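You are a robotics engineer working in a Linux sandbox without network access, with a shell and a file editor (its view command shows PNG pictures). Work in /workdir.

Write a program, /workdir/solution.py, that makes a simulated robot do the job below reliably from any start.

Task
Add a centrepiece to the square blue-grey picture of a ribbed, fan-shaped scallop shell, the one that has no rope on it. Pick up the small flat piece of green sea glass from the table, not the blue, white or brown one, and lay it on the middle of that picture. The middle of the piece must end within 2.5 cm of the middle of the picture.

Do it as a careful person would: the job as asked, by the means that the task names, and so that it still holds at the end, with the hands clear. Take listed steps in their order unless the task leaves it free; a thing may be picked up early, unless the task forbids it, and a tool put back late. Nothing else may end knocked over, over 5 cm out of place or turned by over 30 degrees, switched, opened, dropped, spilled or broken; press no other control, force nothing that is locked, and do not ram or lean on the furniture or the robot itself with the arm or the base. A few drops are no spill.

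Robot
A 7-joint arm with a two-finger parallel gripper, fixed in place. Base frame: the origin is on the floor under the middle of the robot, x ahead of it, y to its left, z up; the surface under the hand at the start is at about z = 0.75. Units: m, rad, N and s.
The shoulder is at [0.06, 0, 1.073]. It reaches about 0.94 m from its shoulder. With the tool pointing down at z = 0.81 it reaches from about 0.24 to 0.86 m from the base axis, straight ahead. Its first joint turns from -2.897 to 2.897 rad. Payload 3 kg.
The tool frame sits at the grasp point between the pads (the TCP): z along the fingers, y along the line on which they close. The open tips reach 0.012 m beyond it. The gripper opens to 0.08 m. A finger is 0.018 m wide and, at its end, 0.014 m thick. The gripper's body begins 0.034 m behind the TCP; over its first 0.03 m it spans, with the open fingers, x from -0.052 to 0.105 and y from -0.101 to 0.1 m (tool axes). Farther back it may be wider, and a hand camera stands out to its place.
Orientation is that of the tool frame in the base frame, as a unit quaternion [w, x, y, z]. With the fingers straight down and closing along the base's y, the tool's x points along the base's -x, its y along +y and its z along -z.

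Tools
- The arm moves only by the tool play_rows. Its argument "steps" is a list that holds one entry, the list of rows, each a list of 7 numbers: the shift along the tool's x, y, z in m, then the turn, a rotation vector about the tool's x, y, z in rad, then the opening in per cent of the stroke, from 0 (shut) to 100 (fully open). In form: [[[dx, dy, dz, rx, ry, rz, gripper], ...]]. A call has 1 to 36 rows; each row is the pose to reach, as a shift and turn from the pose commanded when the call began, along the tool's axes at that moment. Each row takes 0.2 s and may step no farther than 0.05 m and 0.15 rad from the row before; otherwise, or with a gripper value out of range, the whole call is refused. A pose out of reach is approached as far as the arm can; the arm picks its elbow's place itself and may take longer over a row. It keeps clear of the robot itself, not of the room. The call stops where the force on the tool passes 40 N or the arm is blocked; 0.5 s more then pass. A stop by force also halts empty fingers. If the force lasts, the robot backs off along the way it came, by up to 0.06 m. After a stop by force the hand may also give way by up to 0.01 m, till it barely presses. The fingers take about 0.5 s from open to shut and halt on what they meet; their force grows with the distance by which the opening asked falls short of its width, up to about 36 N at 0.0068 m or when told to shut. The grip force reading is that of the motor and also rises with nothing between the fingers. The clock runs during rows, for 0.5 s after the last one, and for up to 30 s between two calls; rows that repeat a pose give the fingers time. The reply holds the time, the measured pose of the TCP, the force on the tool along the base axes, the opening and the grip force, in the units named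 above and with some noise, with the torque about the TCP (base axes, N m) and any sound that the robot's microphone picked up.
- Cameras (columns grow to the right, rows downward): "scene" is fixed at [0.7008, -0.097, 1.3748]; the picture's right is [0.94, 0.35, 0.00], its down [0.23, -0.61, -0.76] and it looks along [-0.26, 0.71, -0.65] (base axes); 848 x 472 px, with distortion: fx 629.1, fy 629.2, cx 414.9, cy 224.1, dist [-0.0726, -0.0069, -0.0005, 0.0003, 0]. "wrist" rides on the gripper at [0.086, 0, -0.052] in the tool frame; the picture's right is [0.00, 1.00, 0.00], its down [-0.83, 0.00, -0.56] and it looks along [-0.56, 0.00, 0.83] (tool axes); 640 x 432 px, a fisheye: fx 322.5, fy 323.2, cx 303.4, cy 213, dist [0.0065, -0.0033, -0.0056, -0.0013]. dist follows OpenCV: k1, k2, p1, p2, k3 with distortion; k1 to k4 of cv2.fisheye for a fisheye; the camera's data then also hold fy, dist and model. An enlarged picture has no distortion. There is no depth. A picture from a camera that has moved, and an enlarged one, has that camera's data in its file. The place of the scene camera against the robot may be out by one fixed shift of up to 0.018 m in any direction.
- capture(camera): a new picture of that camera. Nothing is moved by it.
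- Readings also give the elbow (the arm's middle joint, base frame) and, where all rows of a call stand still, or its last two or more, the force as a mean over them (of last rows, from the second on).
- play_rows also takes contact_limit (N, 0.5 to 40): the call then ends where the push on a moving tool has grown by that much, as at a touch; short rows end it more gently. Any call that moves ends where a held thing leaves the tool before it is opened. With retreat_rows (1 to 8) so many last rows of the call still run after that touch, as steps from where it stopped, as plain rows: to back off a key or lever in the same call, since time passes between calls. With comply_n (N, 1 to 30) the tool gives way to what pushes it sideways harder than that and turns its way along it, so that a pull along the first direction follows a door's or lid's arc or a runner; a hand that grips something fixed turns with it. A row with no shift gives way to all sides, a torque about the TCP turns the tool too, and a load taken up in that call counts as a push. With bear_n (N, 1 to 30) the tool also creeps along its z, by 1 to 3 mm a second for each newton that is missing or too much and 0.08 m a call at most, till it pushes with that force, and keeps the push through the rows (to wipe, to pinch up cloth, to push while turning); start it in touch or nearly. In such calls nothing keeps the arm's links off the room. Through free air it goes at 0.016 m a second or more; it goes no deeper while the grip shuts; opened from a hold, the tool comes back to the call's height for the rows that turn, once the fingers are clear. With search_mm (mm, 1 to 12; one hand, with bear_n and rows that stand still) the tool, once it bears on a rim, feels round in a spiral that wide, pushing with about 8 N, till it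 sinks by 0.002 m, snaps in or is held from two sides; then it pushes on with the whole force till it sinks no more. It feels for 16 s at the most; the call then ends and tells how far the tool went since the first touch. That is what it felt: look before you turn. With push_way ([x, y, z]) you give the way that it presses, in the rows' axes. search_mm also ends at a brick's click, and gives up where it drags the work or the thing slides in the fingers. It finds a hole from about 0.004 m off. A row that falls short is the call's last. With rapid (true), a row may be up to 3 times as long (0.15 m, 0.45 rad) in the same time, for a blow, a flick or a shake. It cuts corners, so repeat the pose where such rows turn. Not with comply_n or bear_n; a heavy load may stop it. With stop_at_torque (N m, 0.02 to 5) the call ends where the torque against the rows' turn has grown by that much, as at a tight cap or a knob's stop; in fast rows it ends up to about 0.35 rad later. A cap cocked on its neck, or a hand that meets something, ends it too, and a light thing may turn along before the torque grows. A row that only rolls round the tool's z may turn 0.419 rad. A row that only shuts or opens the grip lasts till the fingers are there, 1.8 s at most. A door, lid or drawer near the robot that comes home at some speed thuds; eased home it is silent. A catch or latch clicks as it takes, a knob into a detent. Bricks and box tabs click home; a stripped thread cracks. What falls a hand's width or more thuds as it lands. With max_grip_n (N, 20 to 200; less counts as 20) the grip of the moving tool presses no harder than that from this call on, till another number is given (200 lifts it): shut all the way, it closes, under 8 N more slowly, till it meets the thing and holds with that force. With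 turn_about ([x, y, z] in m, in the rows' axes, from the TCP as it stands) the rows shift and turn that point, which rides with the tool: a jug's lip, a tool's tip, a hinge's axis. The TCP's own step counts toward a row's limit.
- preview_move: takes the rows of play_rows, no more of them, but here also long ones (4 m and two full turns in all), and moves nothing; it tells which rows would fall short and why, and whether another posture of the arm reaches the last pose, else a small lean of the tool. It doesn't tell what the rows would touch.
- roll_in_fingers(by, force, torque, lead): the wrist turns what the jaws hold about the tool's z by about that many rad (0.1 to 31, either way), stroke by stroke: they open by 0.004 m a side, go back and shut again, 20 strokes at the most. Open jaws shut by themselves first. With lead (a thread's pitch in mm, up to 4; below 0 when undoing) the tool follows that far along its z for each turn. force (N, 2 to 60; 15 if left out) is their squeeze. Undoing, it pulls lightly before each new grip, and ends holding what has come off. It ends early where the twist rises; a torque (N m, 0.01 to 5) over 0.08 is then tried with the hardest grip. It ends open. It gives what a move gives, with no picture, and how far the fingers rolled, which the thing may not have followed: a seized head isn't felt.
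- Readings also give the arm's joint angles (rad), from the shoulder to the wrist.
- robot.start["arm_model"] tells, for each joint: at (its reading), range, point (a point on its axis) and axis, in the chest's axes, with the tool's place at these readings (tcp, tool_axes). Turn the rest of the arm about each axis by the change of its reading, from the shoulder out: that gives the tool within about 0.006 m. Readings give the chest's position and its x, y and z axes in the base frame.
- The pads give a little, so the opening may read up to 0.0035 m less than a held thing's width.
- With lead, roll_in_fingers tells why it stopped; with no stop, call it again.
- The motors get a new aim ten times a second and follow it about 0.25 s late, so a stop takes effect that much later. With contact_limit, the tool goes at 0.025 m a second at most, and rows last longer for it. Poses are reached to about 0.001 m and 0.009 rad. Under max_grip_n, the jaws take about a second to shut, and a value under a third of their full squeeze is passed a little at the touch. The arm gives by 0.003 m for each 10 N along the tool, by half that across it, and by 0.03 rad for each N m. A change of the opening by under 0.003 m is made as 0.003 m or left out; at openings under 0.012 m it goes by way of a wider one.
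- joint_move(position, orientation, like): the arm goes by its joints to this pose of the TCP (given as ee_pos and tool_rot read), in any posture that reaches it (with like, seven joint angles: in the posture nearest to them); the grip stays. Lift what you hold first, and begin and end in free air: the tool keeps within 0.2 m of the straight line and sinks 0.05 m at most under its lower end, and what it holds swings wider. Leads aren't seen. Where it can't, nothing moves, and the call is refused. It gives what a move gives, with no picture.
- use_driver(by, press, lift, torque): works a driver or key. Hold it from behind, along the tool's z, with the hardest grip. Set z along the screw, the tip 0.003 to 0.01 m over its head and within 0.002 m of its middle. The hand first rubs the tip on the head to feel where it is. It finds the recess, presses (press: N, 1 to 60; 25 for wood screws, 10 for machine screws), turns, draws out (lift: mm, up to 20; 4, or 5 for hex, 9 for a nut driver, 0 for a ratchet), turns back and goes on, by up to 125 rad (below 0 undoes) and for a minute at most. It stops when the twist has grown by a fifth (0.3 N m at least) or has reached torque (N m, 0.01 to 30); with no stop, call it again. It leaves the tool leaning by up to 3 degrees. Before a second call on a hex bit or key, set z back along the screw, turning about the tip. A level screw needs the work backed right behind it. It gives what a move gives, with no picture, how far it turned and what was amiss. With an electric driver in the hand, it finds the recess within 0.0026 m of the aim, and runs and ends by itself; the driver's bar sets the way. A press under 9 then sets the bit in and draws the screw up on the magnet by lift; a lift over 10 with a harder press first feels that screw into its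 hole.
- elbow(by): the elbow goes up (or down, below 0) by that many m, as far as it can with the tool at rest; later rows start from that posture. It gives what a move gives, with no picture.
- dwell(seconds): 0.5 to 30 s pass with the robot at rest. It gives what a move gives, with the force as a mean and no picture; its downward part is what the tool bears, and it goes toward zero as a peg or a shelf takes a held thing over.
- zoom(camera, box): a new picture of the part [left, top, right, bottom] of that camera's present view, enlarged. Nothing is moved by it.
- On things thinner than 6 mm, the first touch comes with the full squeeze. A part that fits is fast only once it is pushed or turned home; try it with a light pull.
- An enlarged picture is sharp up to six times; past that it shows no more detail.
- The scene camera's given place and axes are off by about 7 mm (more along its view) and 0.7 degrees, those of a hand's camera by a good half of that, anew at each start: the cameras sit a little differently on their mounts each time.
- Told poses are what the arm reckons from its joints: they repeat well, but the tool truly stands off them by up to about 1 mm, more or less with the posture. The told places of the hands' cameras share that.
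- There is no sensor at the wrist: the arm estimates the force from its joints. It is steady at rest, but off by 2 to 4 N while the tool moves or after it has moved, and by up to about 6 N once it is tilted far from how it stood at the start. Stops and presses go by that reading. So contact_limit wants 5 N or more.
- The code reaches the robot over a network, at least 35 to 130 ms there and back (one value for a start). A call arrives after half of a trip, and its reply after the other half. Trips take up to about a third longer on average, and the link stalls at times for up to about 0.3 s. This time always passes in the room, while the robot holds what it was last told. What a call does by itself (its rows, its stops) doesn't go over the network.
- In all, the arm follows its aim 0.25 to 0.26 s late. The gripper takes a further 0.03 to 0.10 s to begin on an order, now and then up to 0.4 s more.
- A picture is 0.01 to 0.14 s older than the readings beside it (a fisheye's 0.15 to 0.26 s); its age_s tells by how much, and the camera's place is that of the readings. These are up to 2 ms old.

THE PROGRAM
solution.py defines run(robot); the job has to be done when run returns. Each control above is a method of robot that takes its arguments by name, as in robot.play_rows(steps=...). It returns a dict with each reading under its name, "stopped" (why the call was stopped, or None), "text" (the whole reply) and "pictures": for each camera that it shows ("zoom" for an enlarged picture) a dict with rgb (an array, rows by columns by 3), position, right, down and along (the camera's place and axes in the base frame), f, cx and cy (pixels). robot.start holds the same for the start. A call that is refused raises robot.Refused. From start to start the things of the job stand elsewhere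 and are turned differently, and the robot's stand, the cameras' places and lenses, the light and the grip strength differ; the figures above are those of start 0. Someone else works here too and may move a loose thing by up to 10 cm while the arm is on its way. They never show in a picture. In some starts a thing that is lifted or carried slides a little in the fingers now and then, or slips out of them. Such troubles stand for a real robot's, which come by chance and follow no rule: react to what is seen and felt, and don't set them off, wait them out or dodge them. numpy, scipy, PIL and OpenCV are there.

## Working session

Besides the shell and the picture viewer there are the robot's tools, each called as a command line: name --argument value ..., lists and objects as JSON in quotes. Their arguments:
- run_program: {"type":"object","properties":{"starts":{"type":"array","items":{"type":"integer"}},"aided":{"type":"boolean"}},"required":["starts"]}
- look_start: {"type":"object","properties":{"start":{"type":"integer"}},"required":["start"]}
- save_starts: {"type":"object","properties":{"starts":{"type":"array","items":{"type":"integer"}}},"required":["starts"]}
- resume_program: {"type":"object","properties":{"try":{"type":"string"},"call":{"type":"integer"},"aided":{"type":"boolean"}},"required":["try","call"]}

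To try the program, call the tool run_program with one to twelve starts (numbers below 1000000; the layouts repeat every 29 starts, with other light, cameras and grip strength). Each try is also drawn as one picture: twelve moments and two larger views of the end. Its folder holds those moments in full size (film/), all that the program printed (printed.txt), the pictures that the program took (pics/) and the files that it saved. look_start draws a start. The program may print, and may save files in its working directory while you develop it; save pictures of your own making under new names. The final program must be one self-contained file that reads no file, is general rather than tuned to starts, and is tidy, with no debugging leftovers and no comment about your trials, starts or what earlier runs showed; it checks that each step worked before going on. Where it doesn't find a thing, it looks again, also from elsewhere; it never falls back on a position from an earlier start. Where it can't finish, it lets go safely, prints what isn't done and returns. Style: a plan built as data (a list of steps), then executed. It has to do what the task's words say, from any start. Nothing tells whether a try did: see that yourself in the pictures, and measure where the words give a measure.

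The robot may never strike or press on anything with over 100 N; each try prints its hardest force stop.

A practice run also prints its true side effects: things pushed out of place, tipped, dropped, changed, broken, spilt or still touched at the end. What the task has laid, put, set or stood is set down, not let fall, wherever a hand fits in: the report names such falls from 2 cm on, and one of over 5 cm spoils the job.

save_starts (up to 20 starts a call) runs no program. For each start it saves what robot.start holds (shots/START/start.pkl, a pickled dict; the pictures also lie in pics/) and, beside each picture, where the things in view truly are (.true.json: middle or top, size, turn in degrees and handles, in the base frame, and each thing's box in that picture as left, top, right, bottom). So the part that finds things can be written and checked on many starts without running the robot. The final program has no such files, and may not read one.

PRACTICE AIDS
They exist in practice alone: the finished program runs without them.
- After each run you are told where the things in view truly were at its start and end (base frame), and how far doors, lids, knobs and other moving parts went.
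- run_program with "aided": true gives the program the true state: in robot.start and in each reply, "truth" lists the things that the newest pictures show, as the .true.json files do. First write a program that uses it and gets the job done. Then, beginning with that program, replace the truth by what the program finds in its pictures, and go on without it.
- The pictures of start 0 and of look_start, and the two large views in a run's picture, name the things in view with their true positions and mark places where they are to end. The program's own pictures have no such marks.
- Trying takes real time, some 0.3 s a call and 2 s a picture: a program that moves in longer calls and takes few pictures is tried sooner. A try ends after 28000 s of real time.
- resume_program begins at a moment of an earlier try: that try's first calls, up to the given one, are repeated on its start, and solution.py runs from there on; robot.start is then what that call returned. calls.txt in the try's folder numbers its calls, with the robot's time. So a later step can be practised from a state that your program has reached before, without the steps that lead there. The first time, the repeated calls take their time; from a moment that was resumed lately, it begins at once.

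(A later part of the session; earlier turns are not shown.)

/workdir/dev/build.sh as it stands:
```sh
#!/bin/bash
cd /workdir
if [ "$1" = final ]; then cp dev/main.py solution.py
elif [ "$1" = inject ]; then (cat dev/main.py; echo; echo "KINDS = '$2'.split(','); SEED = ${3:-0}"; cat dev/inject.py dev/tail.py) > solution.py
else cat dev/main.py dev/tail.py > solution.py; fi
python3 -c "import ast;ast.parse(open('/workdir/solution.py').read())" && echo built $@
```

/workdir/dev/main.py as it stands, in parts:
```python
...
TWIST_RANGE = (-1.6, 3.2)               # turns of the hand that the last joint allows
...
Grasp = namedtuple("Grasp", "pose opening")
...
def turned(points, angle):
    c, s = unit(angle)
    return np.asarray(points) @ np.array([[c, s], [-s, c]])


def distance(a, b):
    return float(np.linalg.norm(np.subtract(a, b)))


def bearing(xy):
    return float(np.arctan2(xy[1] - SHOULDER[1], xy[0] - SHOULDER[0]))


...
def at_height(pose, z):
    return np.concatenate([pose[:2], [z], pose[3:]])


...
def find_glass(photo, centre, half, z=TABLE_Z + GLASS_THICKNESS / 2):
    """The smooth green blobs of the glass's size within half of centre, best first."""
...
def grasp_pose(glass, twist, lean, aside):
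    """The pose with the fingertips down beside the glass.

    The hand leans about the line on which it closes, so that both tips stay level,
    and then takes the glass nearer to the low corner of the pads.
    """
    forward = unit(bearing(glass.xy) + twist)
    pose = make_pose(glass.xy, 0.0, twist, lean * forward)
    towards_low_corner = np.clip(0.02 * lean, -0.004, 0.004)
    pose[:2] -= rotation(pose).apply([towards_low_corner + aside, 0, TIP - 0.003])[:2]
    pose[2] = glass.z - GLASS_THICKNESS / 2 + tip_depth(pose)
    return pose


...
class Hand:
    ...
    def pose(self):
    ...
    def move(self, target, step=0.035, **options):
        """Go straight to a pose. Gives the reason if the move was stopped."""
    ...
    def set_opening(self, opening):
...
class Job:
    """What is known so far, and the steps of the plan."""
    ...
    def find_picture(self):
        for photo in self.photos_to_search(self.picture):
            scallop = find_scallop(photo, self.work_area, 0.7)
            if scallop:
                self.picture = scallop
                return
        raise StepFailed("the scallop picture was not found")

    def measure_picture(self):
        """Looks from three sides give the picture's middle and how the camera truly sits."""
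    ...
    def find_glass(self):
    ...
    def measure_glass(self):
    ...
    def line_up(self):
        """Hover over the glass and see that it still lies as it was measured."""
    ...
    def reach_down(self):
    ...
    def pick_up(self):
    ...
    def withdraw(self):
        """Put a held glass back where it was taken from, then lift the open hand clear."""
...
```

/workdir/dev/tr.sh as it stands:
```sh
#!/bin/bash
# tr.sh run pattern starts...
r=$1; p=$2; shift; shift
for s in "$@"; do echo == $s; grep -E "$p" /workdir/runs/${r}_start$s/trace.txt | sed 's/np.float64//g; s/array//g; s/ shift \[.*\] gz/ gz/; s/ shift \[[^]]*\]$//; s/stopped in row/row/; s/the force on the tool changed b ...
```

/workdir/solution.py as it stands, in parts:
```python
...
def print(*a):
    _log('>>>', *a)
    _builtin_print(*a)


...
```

```bash
cd /workdir; sed 's/np.float64//g; s/array//g' runs/019_start72/trace.txt | cut -c1-210; echo; dev/tr.sh 019 'grasp|pick up|>>>|measure the glass|carry' 62
```

```text
   scallop [0.9  0.17 0.14] (([0.6611, 0.4227]), (0.004), (0.9729))
[3.8s cpu 1.4] find the picture: pose [ 0.4713  0.2907  1.1196 -0.7814  0.0026  0.0011] open 0.0800 pic [0.6611 0.4227] glass None shift [0. 0. 0.]
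   scallop [0.97 0.26 0.22] (([0.6669, 0.4295]), (-0.003), (0.9623))
   scallop [0.97 0.26 0.23] (([0.6677, 0.4372]), (0.003), (0.9634))
   scallop [0.93 0.26 0.18] (([0.6604, 0.4403]), (-0.003), (0.9621))
[16.1s cpu 1.1] measure the picture: pose [0.67   0.44   0.9097 2.1311 0.     0.    ] open 0.0800 pic [0.6616 0.4337] glass None shift [ 0.0098  0.0022 -0.0076]
[28.2s cpu 0.5] find the glass: pose [ 0.6612  0.4334  1.1197  0.622  -0.0019 -0.0006] open 0.0800 pic [0.6616 0.4337] glass [0.5287 0.6121] shift [ 0.0098  0.0022 -0.0076]
   triangulate [0.5268 0.6136 0.7533] miss 0.0002 [(([0.527 , 0.6139]), (0.16)), (([0.5266, 0.6136]), (0.16))]
[36.5s cpu 0.3] measure the glass: pose [ 0.5263  0.6141  0.8892  2.0199  0.0013 -0.0055] open 0.0800 pic [0.6616 0.4337] glass [0.5268 0.6137] shift [ 0.0098  0.0022 -0.0076] gz 0.7530 misfit 0.17 cups [[0.684
   grasp Grasp(pose=([0.5268, 0.6137, 0.762 , 0.7606, 0.    , 0.    ]), opening=(0.03220777358220504)) ('twist -0.16 aside', ([0., 0.]))
[42.5s cpu 0.3] line up: pose [0.5263 0.6134 0.7999 0.7625 0.0019 0.0007] open 0.0319 pic [0.6616 0.4337] glass [0.5268 0.6137] shift [ 0.0098  0.0022 -0.0076]
>>> line up: the glass does not show where it was measured
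[47.7s cpu 0.3] find the glass: pose [ 0.5273  0.6142  0.9498  0.9183  0.0045 -0.    ] open 0.0800 pic [0.6616 0.4337] glass [0.5809 0.6829] shift [ 0.0098  0.0022 -0.0076]
   triangulate [0.5798 0.6822 0.7522] miss 0.0001 [(([0.5794, 0.6819]), (0.18)), (([0.58  , 0.6818]), (0.16))]
[54.6s cpu 0.2] measure the glass: pose [0.5797 0.682  0.8902 2.0231 0.2165 0.2891] open 0.0800 pic [0.6616 0.4337] glass [0.5797 0.6819] shift [ 0.0098  0.0022 -0.0076] gz 0.7530 misfit 0.17 cups [[0.684, 0.60
   grasp Grasp(pose=([0.5798, 0.682 , 0.7646, 3.9596, 0.2735, 0.2919]), opening=(0.032199469595109526)) ('twist 3.04 aside', ([0.0001, 0.0001]))
[61.4s cpu 0.2] line up: pose [0.5799 0.6822 0.8027 3.9602 0.2782 0.2897] open 0.0322 pic [0.6616 0.4337] glass [0.5797 0.6819] shift [ 0.0098  0.0022 -0.0076]
   play 9 {'contact_limit': 6} -> None z 0.7742 F [-2.2  2.7  0.5]
   play 7 {'contact_limit': 6} -> None z 0.7671 F [-2.1  4.  -0.5]
   play 14 {'contact_limit': 6} -> stopped in row 9: the force on the tool changed by as much as was asked; the commanded pose now lies z 0.7647 F [-1.6  2.  -0.9]
[68.3s cpu 0.0] reach down: pose [0.58   0.6822 0.7647 3.9602 0.2755 0.2907] open 0.0322 pic [0.6616 0.4337] glass [0.5797 0.6819] shift [ 0.0098  0.0022 -0.0076]
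[72.0s cpu 0.0] pick up: pose [0.5804 0.6816 0.8002 3.9602 0.2703 0.2929] open 0.0180 pic [0.6616 0.4337] glass [0.5797 0.6819] shift [ 0.0098  0.0022 -0.0076]
   scallop [0.83 0.15 0.28] (([0.6625, 0.4323]), (0.0), (1.0026))
[75.1s cpu 0.4] carry: pose [0.6612 0.4336 0.7997 3.6657 0.3456 0.2031] open 0.0180 pic [0.6625 0.4323] glass [0.6612 0.4336] shift [ 0.0098  0.0022 -0.0076]
   play 3 {'contact_limit': 6} -> None z 0.7941 F [-1.7  1.2 -1. ]
   play 8 {'contact_limit': 6} -> None z 0.7867 F [-0.6  2.5 -0.1]
   play 15 {'contact_limit': 6} -> stopped in row 11: the force on the tool changed by as much as was asked; the commanded pose now lie z 0.7829 F [-0.5  1.7  0.9]
[83.7s cpu 0.0] set down: pose [0.6633 0.4329 0.7834 3.6578 0.3497 0.1986] open 0.0319 pic [0.6625 0.4323] glass [0.6628 0.4326] shift [ 0.0098  0.0022 -0.0076]
   triangulate [0.6654 0.4302 0.7729] miss 0.0003 [(([0.6641, 0.4401]), (0.33)), (([0.6765, 0.4305]), (0.3))]
   scallop [0.95 0.14 0.18] (([0.6636, 0.431 ]), (0.008), (1.0018))
   scallop [0.95 0.25 0.18] (([0.664 , 0.4311]), (0.004), (1.002))
[93.0s cpu 1.0] check: pose [0.6645 0.4402 0.8907 0.1301 0.0017 0.0041] open 0.0319 pic [0.664  0.4311] glass [0.6628 0.4326] shift [ 0.0098  0.0022 -0.0076]
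>>> Done: the green sea glass lies 0.2 cm from the middle of the scallop picture.

== 62
[41.0s cpu 0.3] measure the glass: pose [ 0.2113  0.2663  0.8898  0.5569 -0.0005  0.0019] open 0.0800 pic [0.5615 0.3834] glass [0.2121 0.2663] gz 0.7530 misfit 0.28 cups [[0.582, 0.569], [0.591, 0.55
   grasp Grasp(pose=([0.2121, 0.2663, 0.762 , 1.4519, 0.    , 0.    ]), opening=(0.030865780099388115)) ('twist 0.40 aside', ([0., 0.]))
>>> line up: the glass does not show where it was measured
[58.9s cpu 0.3] measure the glass: pose [ 0.1837  0.3459  0.89    2.3252  0.0029 -0.0034] open 0.0800 pic [0.5615 0.3834] glass [0.1829 0.3454] gz 0.7530 misfit 0.20 cups [[0.582, 0.569], [0.591, 0.55
   grasp Grasp(pose=([ 0.1829,  0.3454,  0.762 ,  1.7088, -0.    ,  0.    ]), opening=(0.032084959865102305)) ('twist 0.48 aside', ([0., 0.]))
[74.0s cpu 0.0] pick up: pose [0.183  0.3455 0.7994 1.7024 0.0056 0.0004] open 0.0180 pic [0.5615 0.3834] glass [0.1829 0.3454]
[77.1s cpu 0.0] carry: pose [ 0.4783  0.3759  0.8004  1.2526 -0.0049 -0.0035] open 0.0000 pic [0.5615 0.3834] glass [0.4783 0.3759]
>>> carry: the glass slipped out of the fingers
[106.7s cpu 0.3] measure the glass: pose [0.4292 0.3644 0.89   1.8846 0.     0.    ] open 0.0796 pic [0.5614 0.3836] glass [0.4292 0.3639] gz 0.7530 misfit 0.17 cups [[0.582, 0.569], [0.591, 0.559], [
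   grasp Grasp(pose=([ 0.4274,  0.3657,  0.762 ,  2.3782,  0.    , -0.    ]), opening=(0.03401227580500927)) ('twist 1.60 aside', ([-0.0018,  0.0017]))
[122.0s cpu 0.0] pick up: pose [ 0.4275  0.3654  0.8     2.381  -0.0015 -0.0037] open 0.0192 pic [0.5614 0.3836] glass [0.4292 0.3639]
[124.1s cpu 0.3] carry: pose [ 0.5601  0.3849  0.8     2.2546 -0.0009 -0.0018] open 0.0180 pic [0.5609 0.3846] glass [0.5601 0.3849]
>>> Done: the green sea glass lies 0.2 cm from the middle of the scallop picture.
```

View /workdir/runs/019_start72/film.png

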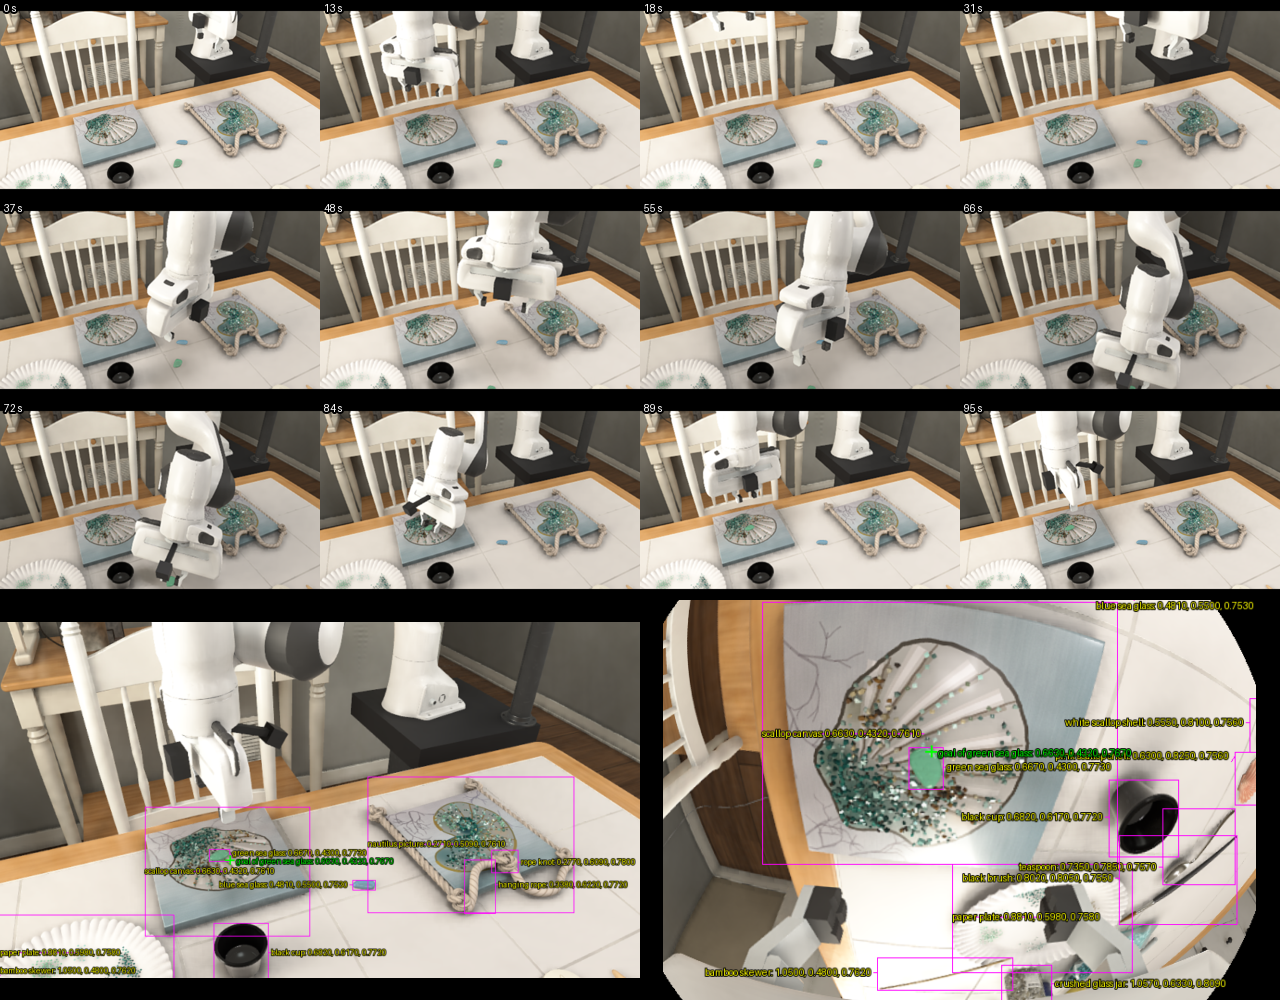

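```bash
cd /workdir; cat > dev/leanexp.py <<'E'

# ---- development: statistics of leaning grasps
import json as _json
def run(robot):
    global choose_grasp
    job = Job(robot); hand = job.hand
    rng = np.random.default_rng(int(abs(job.work_area[0]) * 1e6) + SEED)
    job.find_picture(); job.measure_picture()
    home = job.picture.xy + (-0.19, 0.0)
    plain = choose_grasp
    rec = None; n = 0
    for cycle in range(CYCLES * 2):
        try:
            job.failed_grasps, job.dead_ends, job.lost_from_view = [], [], []
            job.find_glass(); job.measure_glass()
            if rec:
                rec['after'] = job.glass.xy.tolist()
                open('lean.jsonl', 'a').write(_json.dumps(rec) + '\n'); rec = None
            if n >= CYCLES: break
            trial = distance(job.glass.xy, home) < 0.03 and job.glass.z < 0.756
            if trial:
                g = job.glass
                twists = np.arange(*TWIST_RANGE, 0.04)
                widths = np.array([np.ptp(turned(g.outline, -bearing(g.xy) - t)[:, 1]) for t in twists])
                twist = rng.choice(twists[widths > MINW]); width = widths[np.argmin(abs(twists - twist))]
                lean = rng.choice(LEANS)
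                local = turned(g.outline, -bearing(g.xy) - twist)
                bias = BIAS(rng, local)
                grasp = Grasp(grasp_pose(g, twist, -lean, -bias), width + 0.012)
                choose_grasp = lambda *a: grasp
            else:
                choose_grasp = plain
            job.line_up(); job.reach_down()
            if trial:
                n += 1
                rec = dict(xy=g.xy.tolist(), yaw=bearing(g.xy) + twist, lean=float(lean), bias=float(bias), width=float(width),
                           outline=local.round(5).tolist(), dz=float(hand.pose[2] - grasp.pose[2]), held=0)
            job.pick_up()
            if rec: rec['held'] = 1; rec['open'] = hand.state['opening']
            p = job.grasp.pose.copy(); p[:2] += home - job.glass.xy; p[2] -= job.glass.z - 0.753
            hand.move(at_height(p, hand.pose[2]) + [0, 0.04, 0, 0, 0, 0], step=0.025)
            hand.move(at_height(p, hand.pose[2]), step=0.025)
            if rec and hand.holding: rec['held'] = 2
            if hand.holding:
                hand.move(at_height(p, p[2] + 0.003), step=0.01)
            hand.set_opening(job.grasp.opening + 0.006)
            job.glass = job.glass._replace(xy=home)
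            job.withdraw()
        except (StepFailed, robot.Refused) as t:
            job.withdraw()
            if 'within reach' in str(t): break
    print('trials', n)
E
(cat dev/main.py; echo "SEED=1; CYCLES=14; LEANS=[0.35,0.5]; MINW=0.0245; BIAS=lambda rng,o: rng.uniform(-0.003,0.005)"; cat dev/leanexp.py) > solution.py; python3 -c "import ast;ast.parse(open('solution.py').read())"
```

```text
(no output)
```

run_program --starts '[1,2,5,16,17,14]'

```text
start 1: the program ran to its end; ended at 667 s after 476 calls; force stops 0; side effects: none; picture: runs/020_start1/film.png
truly, at the start (base frame, m): green sea glass middle [0.459, 0.46, 0.753], turned -112.0 degrees; scallop canvas top [0.612, 0.434, 0.767], turned -180.0 degrees; blue sea glass middle [0.431, 0.55, 0.753], turned 180.0 degrees; scallop canvas middle [0.612, 0.434, 0.761], turned -180.0 degrees; nautilus picture middle [0.221, 0.509, 0.761], turned -177.0 degrees; hanging rope middle [0.288, 0.622, 0.772]; rope knot middle [0.227, 0.609, 0.78], turned 180.0 degrees; black cup middle [0.632, 0.616, 0.772], turned 180.0 degrees
truly, at the end (base frame, m): green sea glass middle [0.252, 0.514, 0.771], turned 150.0 degrees; scallop canvas top [0.612, 0.434, 0.767], turned -180.0 degrees; nautilus picture middle [0.221, 0.509, 0.761], turned -177.0 degrees; rope knot middle [0.227, 0.609, 0.78], turned 180.0 degrees; hanging rope middle [0.288, 0.622, 0.772]; hanging rope middle [0.179, 0.653, 0.76]; blue sea glass middle [0.431, 0.55, 0.753], turned 180.0 degrees; sand dollar middle [0.285, 0.8, 0.754], turned 180.0 degrees; auger shell middle [0.403, 0.784, 0.757], turned -160.0 degrees; brown sea glass middle [0.064, 0.776, 0.753], turned -39.0 degrees; dried starfish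 middle [0.207, 0.844, 0.755], turned -170.0 degrees; whelk shell middle [0.348, 0.851, 0.762], turned 155.0 degrees; scallop canvas middle [0.612, 0.434, 0.761], turned -180.0 degrees; white sea glass middle [0.129, 0.864, 0.753], turned -86.0 degrees; black cup middle [0.632, 0.616, 0.772], turned 180.0 degrees; white scallop shell middle [0.505, 0.81, 0.756], turned 150.0 degrees
trials 14

start 2: the program ran to its end; ended at 677 s after 502 calls; force stops 0; side effects: none; picture: runs/020_start2/film.png
truly, at the start (base frame, m): green sea glass middle [0.468, 0.45, 0.753], turned -134.0 degrees; scallop canvas top [0.612, 0.435, 0.767], turned -180.0 degrees; blue sea glass middle [0.431, 0.55, 0.753], turned -180.0 degrees; nautilus picture middle [0.221, 0.509, 0.761], turned -177.0 degrees; scallop canvas middle [0.612, 0.435, 0.761], turned -180.0 degrees; hanging rope middle [0.288, 0.622, 0.772]; rope knot middle [0.227, 0.609, 0.78], turned 180.0 degrees
truly, at the end (base frame, m): green sea glass middle [0.423, 0.432, 0.753], turned -35.0 degrees; scallop canvas top [0.617, 0.433, 0.767], turned -179.0 degrees; blue sea glass middle [0.431, 0.55, 0.753], turned -180.0 degrees; scallop canvas middle [0.617, 0.433, 0.761], turned -179.0 degrees; nautilus picture middle [0.221, 0.509, 0.761], turned -177.0 degrees; hanging rope middle [0.288, 0.622, 0.772]; rope knot middle [0.227, 0.609, 0.78], turned 180.0 degrees; black cup middle [0.632, 0.617, 0.772], turned -180.0 degrees; hanging rope middle [0.179, 0.653, 0.76]; auger shell middle [0.402, 0.784, 0.757], turned -160.0 degrees; white scallop shell middle [0.505, 0.81, 0.756], turned 150.0 degrees; sand dollar middle [0.285, 0.8, 0.754], turned -180.0 degrees; brown cockle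 shell middle [0.44, 0.855, 0.757], turned -130.0 degrees; pink scallop shell middle [0.58, 0.825, 0.756], turned -165.0 degrees; whelk shell middle [0.348, 0.851, 0.762], turned 155.0 degrees
trials 14

start 5: the program ran to its end; ended at 644 s after 465 calls; force stops 0; side effects: none; picture: runs/020_start5/film.png
truly, at the start (base frame, m): green sea glass middle [0.42, 0.599, 0.753], turned 155.0 degrees; scallop canvas top [0.612, 0.435, 0.767], turned -180.0 degrees; scallop canvas middle [0.612, 0.435, 0.761], turned -180.0 degrees; blue sea glass middle [0.431, 0.55, 0.753], turned -180.0 degrees; nautilus picture middle [0.221, 0.509, 0.761], turned -177.0 degrees; hanging rope middle [0.288, 0.622, 0.772]; rope knot middle [0.227, 0.609, 0.78], turned 180.0 degrees; black cup middle [0.632, 0.617, 0.772], turned -180.0 degrees
truly, at the end (base frame, m): green sea glass middle [0.482, 0.383, 0.753], turned -53.0 degrees; scallop canvas top [0.612, 0.435, 0.767], turned -180.0 degrees; scallop canvas middle [0.612, 0.435, 0.761], turned -180.0 degrees; blue sea glass middle [0.429, 0.55, 0.753], turned 179.0 degrees; black cup middle [0.632, 0.617, 0.772], turned -180.0 degrees; nautilus picture middle [0.221, 0.509, 0.761], turned -177.0 degrees; hanging rope middle [0.288, 0.622, 0.772]; rope knot middle [0.227, 0.609, 0.78], turned 180.0 degrees; hanging rope middle [0.179, 0.653, 0.76]; auger shell middle [0.402, 0.784, 0.757], turned -160.0 degrees; paper plate middle [0.831, 0.598, 0.758], turned -180.0 degrees; white scallop shell middle [0.505, 0.81, 0.756], turned 150.0 degrees
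trials 14

start 16: the program ran to its end; ended at 586 s after 436 calls; force stops 0; side effects: none; picture: runs/020_start16/film.png
truly, at the start (base frame, m): green sea glass middle [0.511, 0.569, 0.753], turned 164.0 degrees; scallop canvas top [0.612, 0.435, 0.767], turned -180.0 degrees; scallop canvas middle [0.612, 0.435, 0.761], turned -180.0 degrees; blue sea glass middle [0.431, 0.55, 0.753], turned -180.0 degrees; nautilus picture middle [0.221, 0.509, 0.761], turned -177.0 degrees
truly, at the end (base frame, m): green sea glass middle [0.422, 0.433, 0.753], turned -60.0 degrees; scallop canvas top [0.612, 0.435, 0.767], turned -180.0 degrees; blue sea glass middle [0.432, 0.558, 0.753], turned -155.0 degrees; scallop canvas middle [0.612, 0.435, 0.761], turned -180.0 degrees; nautilus picture middle [0.221, 0.509, 0.761], turned -177.0 degrees; hanging rope middle [0.288, 0.622, 0.772]; rope knot middle [0.227, 0.609, 0.78], turned 180.0 degrees; black cup middle [0.632, 0.617, 0.772], turned -180.0 degrees; hanging rope middle [0.179, 0.653, 0.76]; auger shell middle [0.402, 0.784, 0.757], turned -160.0 degrees; white scallop shell middle [0.505, 0.81, 0.756], turned 150.0 degrees; sand dollar middle [0.285, 0.8, 0.754], turned -180.0 degrees; brown cockle shell middle [0.44, 0.855, 0.757], turned -130.0 degrees; pink scallop shell middle [0.58, 0.825, 0.756], turned -165.0 degrees; whelk shell middle [0.348, 0.851, 0.762], turned 155.0 degrees
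trials 14

start 17: the program ran to its end; ended at 649 s after 436 calls; force stops 0; side effects: none; picture: runs/020_start17/film.png
truly, at the start (base frame, m): green sea glass middle [0.403, 0.609, 0.753], turned -32.0 degrees; scallop canvas top [0.612, 0.434, 0.767], turned -180.0 degrees; blue sea glass middle [0.431, 0.55, 0.753], turned 180.0 degrees; nautilus picture middle [0.221, 0.509, 0.761], turned -177.0 degrees; hanging rope middle [0.288, 0.622, 0.772]; scallop canvas middle [0.612, 0.434, 0.761], turned -180.0 degrees; rope knot middle [0.227, 0.609, 0.78], turned 180.0 degrees; black cup middle [0.632, 0.616, 0.772], turned 180.0 degrees; hanging rope middle [0.179, 0.653, 0.76]
truly, at the end (base frame, m): green sea glass middle [0.422, 0.432, 0.753], turned -145.0 degrees; scallop canvas top [0.612, 0.434, 0.767], turned -180.0 degrees; blue sea glass middle [0.431, 0.55, 0.753], turned 180.0 degrees; scallop canvas middle [0.612, 0.434, 0.761], turned -180.0 degrees; nautilus picture middle [0.221, 0.509, 0.761], turned -177.0 degrees; hanging rope middle [0.288, 0.622, 0.772]; rope knot middle [0.227, 0.609, 0.78], turned 180.0 degrees; black cup middle [0.632, 0.616, 0.772], turned 180.0 degrees; hanging rope middle [0.179, 0.653, 0.76]; auger shell middle [0.403, 0.784, 0.757], turned -160.0 degrees; white scallop shell middle [0.505, 0.81, 0.756], turned 150.0 degrees; sand dollar middle [0.285, 0.8, 0.754], turned 180.0 degrees; pink scallop shell middle [0.58, 0.824, 0.756], turned -165.0 degrees; brown cockle shell middle [0.44, 0.855, 0.757], turned -130.0 degrees; whelk shell middle [0.348, 0.851, 0.762], turned 155.0 degrees
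trials 14

start 14: the program ran to its end; ended at 642 s after 433 calls; force stops 0; side effects: none; picture: runs/020_start14/film.png
truly, at the start (base frame, m): green sea glass middle [0.529, 0.614, 0.753], turned 21.0 degrees; scallop canvas top [0.662, 0.435, 0.767], turned -180.0 degrees; nautilus picture middle [0.271, 0.509, 0.761], turned -177.0 degrees; rope knot middle [0.277, 0.609, 0.78], turned 180.0 degrees; hanging rope middle [0.338, 0.622, 0.772]; blue sea glass middle [0.481, 0.55, 0.753], turned -180.0 degrees; hanging rope middle [0.229, 0.653, 0.76]; scallop canvas middle [0.662, 0.435, 0.761], turned -180.0 degrees
truly, at the end (base frame, m): green sea glass middle [0.471, 0.43, 0.753], turned 24.0 degrees; scallop canvas top [0.662, 0.435, 0.767], turned -180.0 degrees; blue sea glass middle [0.481, 0.55, 0.753], turned -180.0 degrees; scallop canvas middle [0.662, 0.435, 0.761], turned -180.0 degrees; nautilus picture middle [0.271, 0.509, 0.761], turned -177.0 degrees; hanging rope middle [0.338, 0.622, 0.772]; rope knot middle [0.277, 0.609, 0.78], turned 180.0 degrees; black cup middle [0.682, 0.617, 0.772], turned -180.0 degrees; hanging rope middle [0.229, 0.653, 0.76]; auger shell middle [0.452, 0.784, 0.757], turned -160.0 degrees; white scallop shell middle [0.555, 0.81, 0.756], turned 150.0 degrees; sand dollar middle [0.335, 0.8, 0.754], turned -180.0 degrees; brown cockle shell middle [0.49, 0.855, 0.757], turned -130.0 degrees; whelk shell middle [0.398, 0.851, 0.762], turned 155.0 degrees
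trials 14
```

```bash
cd /workdir; cat > dev/lean_ev.py <<'E'
import json,glob,sys,numpy as np,cv2
import matplotlib; matplotlib.use('Agg')
E
cat > dev/lean_ev.py <<'E'
import json,glob,sys,numpy as np,cv2
R=[json.loads(l) for r in sys.argv[1:] for f in sorted(glob.glob(f'runs/{r}_*/lean.jsonl')) for l in open(f)]
R.sort(key=lambda r:(r['held'],r['lean'],r['width']))
n=len(R); cols=12; S=106
img=np.full((((n+cols-1)//cols)*(S+24),cols*S,3),255,np.uint8)
for i,r in enumerate(R):
    o=np.array(r['outline']); o=np.c_[-o[:,0],o[:,1]]   # x: way of lean (outward)
    d=np.array(r['after'])-r['xy']; c,s=np.cos(r['yaw']),np.sin(r['yaw']); out=-(d[0]*c+d[1]*s)
    x0,y0=(i%cols)*S+S//2,(i//cols)*(S+24)+S//2
    h=cv2.convexHull((np.c_[o[:,1],-o[:,0]]*2800+[x0,y0]).astype(np.int32))
    col={0:(120,120,255),1:(120,220,255),2:(140,220,140)}[r['held']]
    cv2.fillConvexPoly(img,h,col)
    yb=int(y0-r['bias']*2800); cv2.line(img,(x0-50,yb),(x0+50,yb),(0,0,0),1)
    t=f"l{r['lean']:.2f} w{r['width']*1e3:.0f}"
    t2=f"op {r['open']*1e3:.0f}" if r['held']==2 else f"out {out*100:.0f} /{np.hypot(*d)*100:.0f}"
    cv2.putText(img,t,(x0-50,y0+S//2+4),0,0.4,(0,0,0)); cv2.putText(img,t2,(x0-50,y0+S//2+18),0,0.4,(0,0,0))
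cv2.imwrite('dev/a.png',img)
for l in sorted({r['lean'] for r in R}):
    for lo,hi in ((-9,-.001),(-.001,.001),(.001,.003),(.003,9)):
        q=[r['held'] for r in R if r['lean']==l and lo<=r['bias']<hi]
        print(l,lo,hi,len(q),q.count(2))
E
python3 dev/lean_ev.py 020
```

```text
0.35 -9 -0.001 8 4
0.35 -0.001 0.001 14 13
0.35 0.001 0.003 12 10
0.35 0.003 9 5 3
0.5 -9 -0.001 10 4
0.5 -0.001 0.001 9 7
0.5 0.001 0.003 15 11
0.5 0.003 9 11 6
```

View /workdir/dev/a.png

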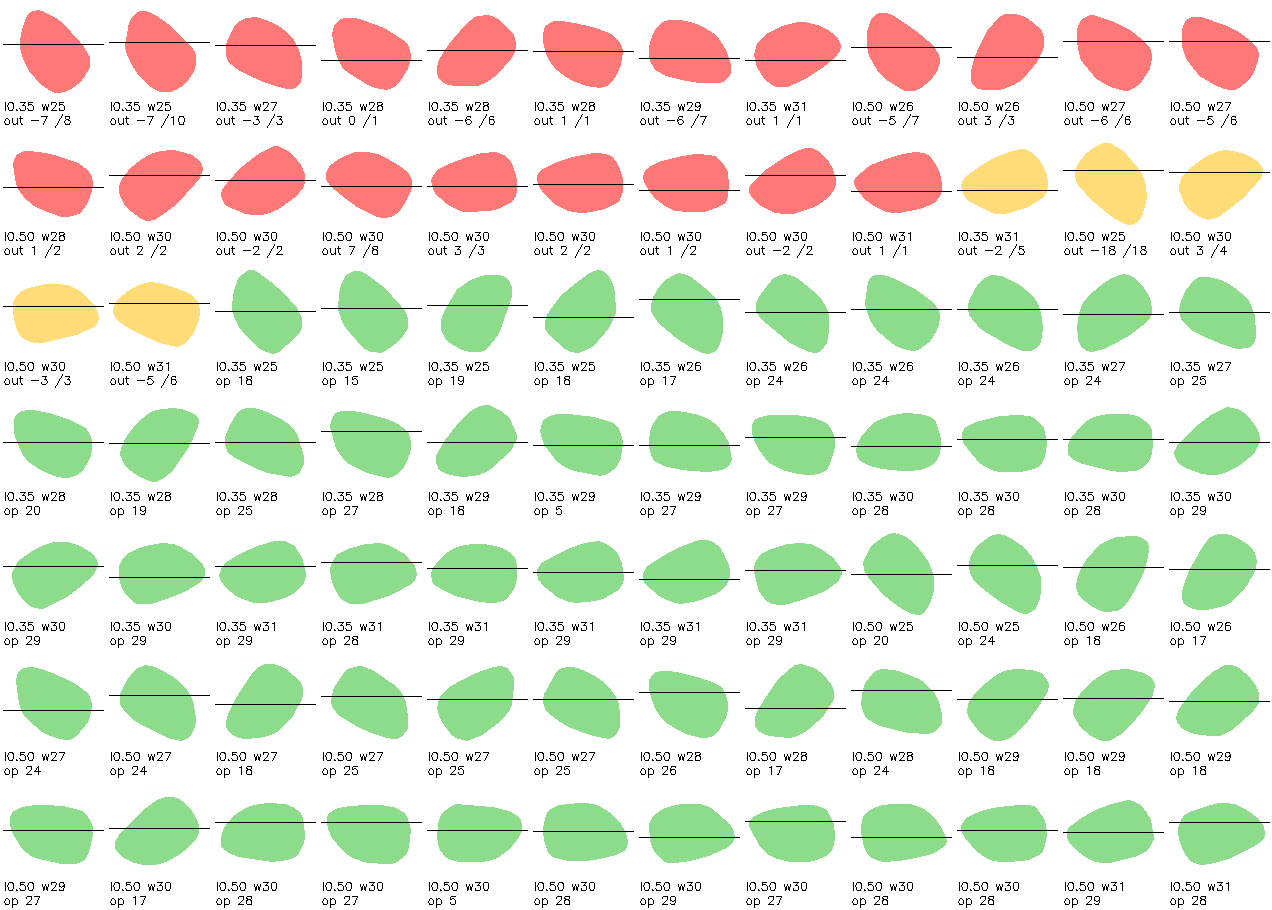

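```bash
cd /workdir; python3 - <<'E'
p='dev/main.py'; s=open(p).read()
a="np.clip(0.02 * lean, -0.004, 0.004)"; assert s.count(a)==1
s=s.replace(a,"np.clip(0.02 * lean, -0.005, 0.005)")
open(p,'w').write(s)
E
dev/build.sh final; cmp dev/main.py solution.py && echo same; python3 -m pyflakes solution.py 2>&1 | head; python3 - <<'E'
import ast,re
s=open('/workdir/solution.py').read(); t=ast.parse(s)
names=set()
for n in ast.walk(t):
    if isinstance(n,(ast.FunctionDef,ast.ClassDef)): names.add(n.name)
    if isinstance(n,ast.Name) and isinstance(n.ctx,ast.Store): names.add(n.id)
    if isinstance(n,ast.Attribute) and isinstance(n.ctx,ast.Store): names.add(n.attr)
print('used once:',[n for n in names if len(re.findall(r'\b'+n+r'\b',s))<2])
print('longest line',max(map(len,s.splitlines())),'lines',len(s.splitlines()))
print(re.findall(r'open\(|truth|pickle|json|trace|debug',s))
E
grep -n '#' solution.py
```

```text
built final
same
python3.13: No module named pyflakes
used once: ['run']
longest line 99 lines 851
[]
15:# The things of the job.
19:FLAT_THINGS_Z = TABLE_Z + 0.023       # pictures, rope and shells stay under this
23:# The scallop's dark outline and ribs, about the middle of its square picture.
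34:HINGE_BEADS = ((0.036, -0.050), 0.020)  # middle and radius of the heap of teal beads
35:BARE_FAN = ((-0.040, 0.012), 0.030)     # the same for the ribbed part with few beads
37:# The robot.
39:ARM_LENGTH = 0.719                      # shoulder to wrist, stretched
43:TWIST_RANGE = (-1.6, 3.2)               # turns of the hand that the last joint allows
46:# Heights of the tool.
47:SEARCH_Z = TABLE_Z + 0.37               # clear of the chair's back
63:# ---------------------------------------------------------------- geometry
136:# ------------------------------------------------------------------ seeing
405:# ------------------------------------------------------- choosing a grasp
482:# ---------------------------------------------------------------- the hand
491:        self.camera_shift = np.zeros(3)  # how far the hand's camera sits off, in the tool frame
519:            self.state = self.robot.dwell(seconds=0.6)  # the fingers may still be closing
579:# ----------------------------------------------------------------- the job
595:        self.held_at = None        # the held glass's middle, in the tool frame
596:        self.held_height = None    # from the tool's point down to the held glass's underside
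598:        self.dead_ends = []        # places where nearer looks showed no glass within reach
599:        self.lost_from_view = []   # places where the lowered hand's camera showed no glass
```

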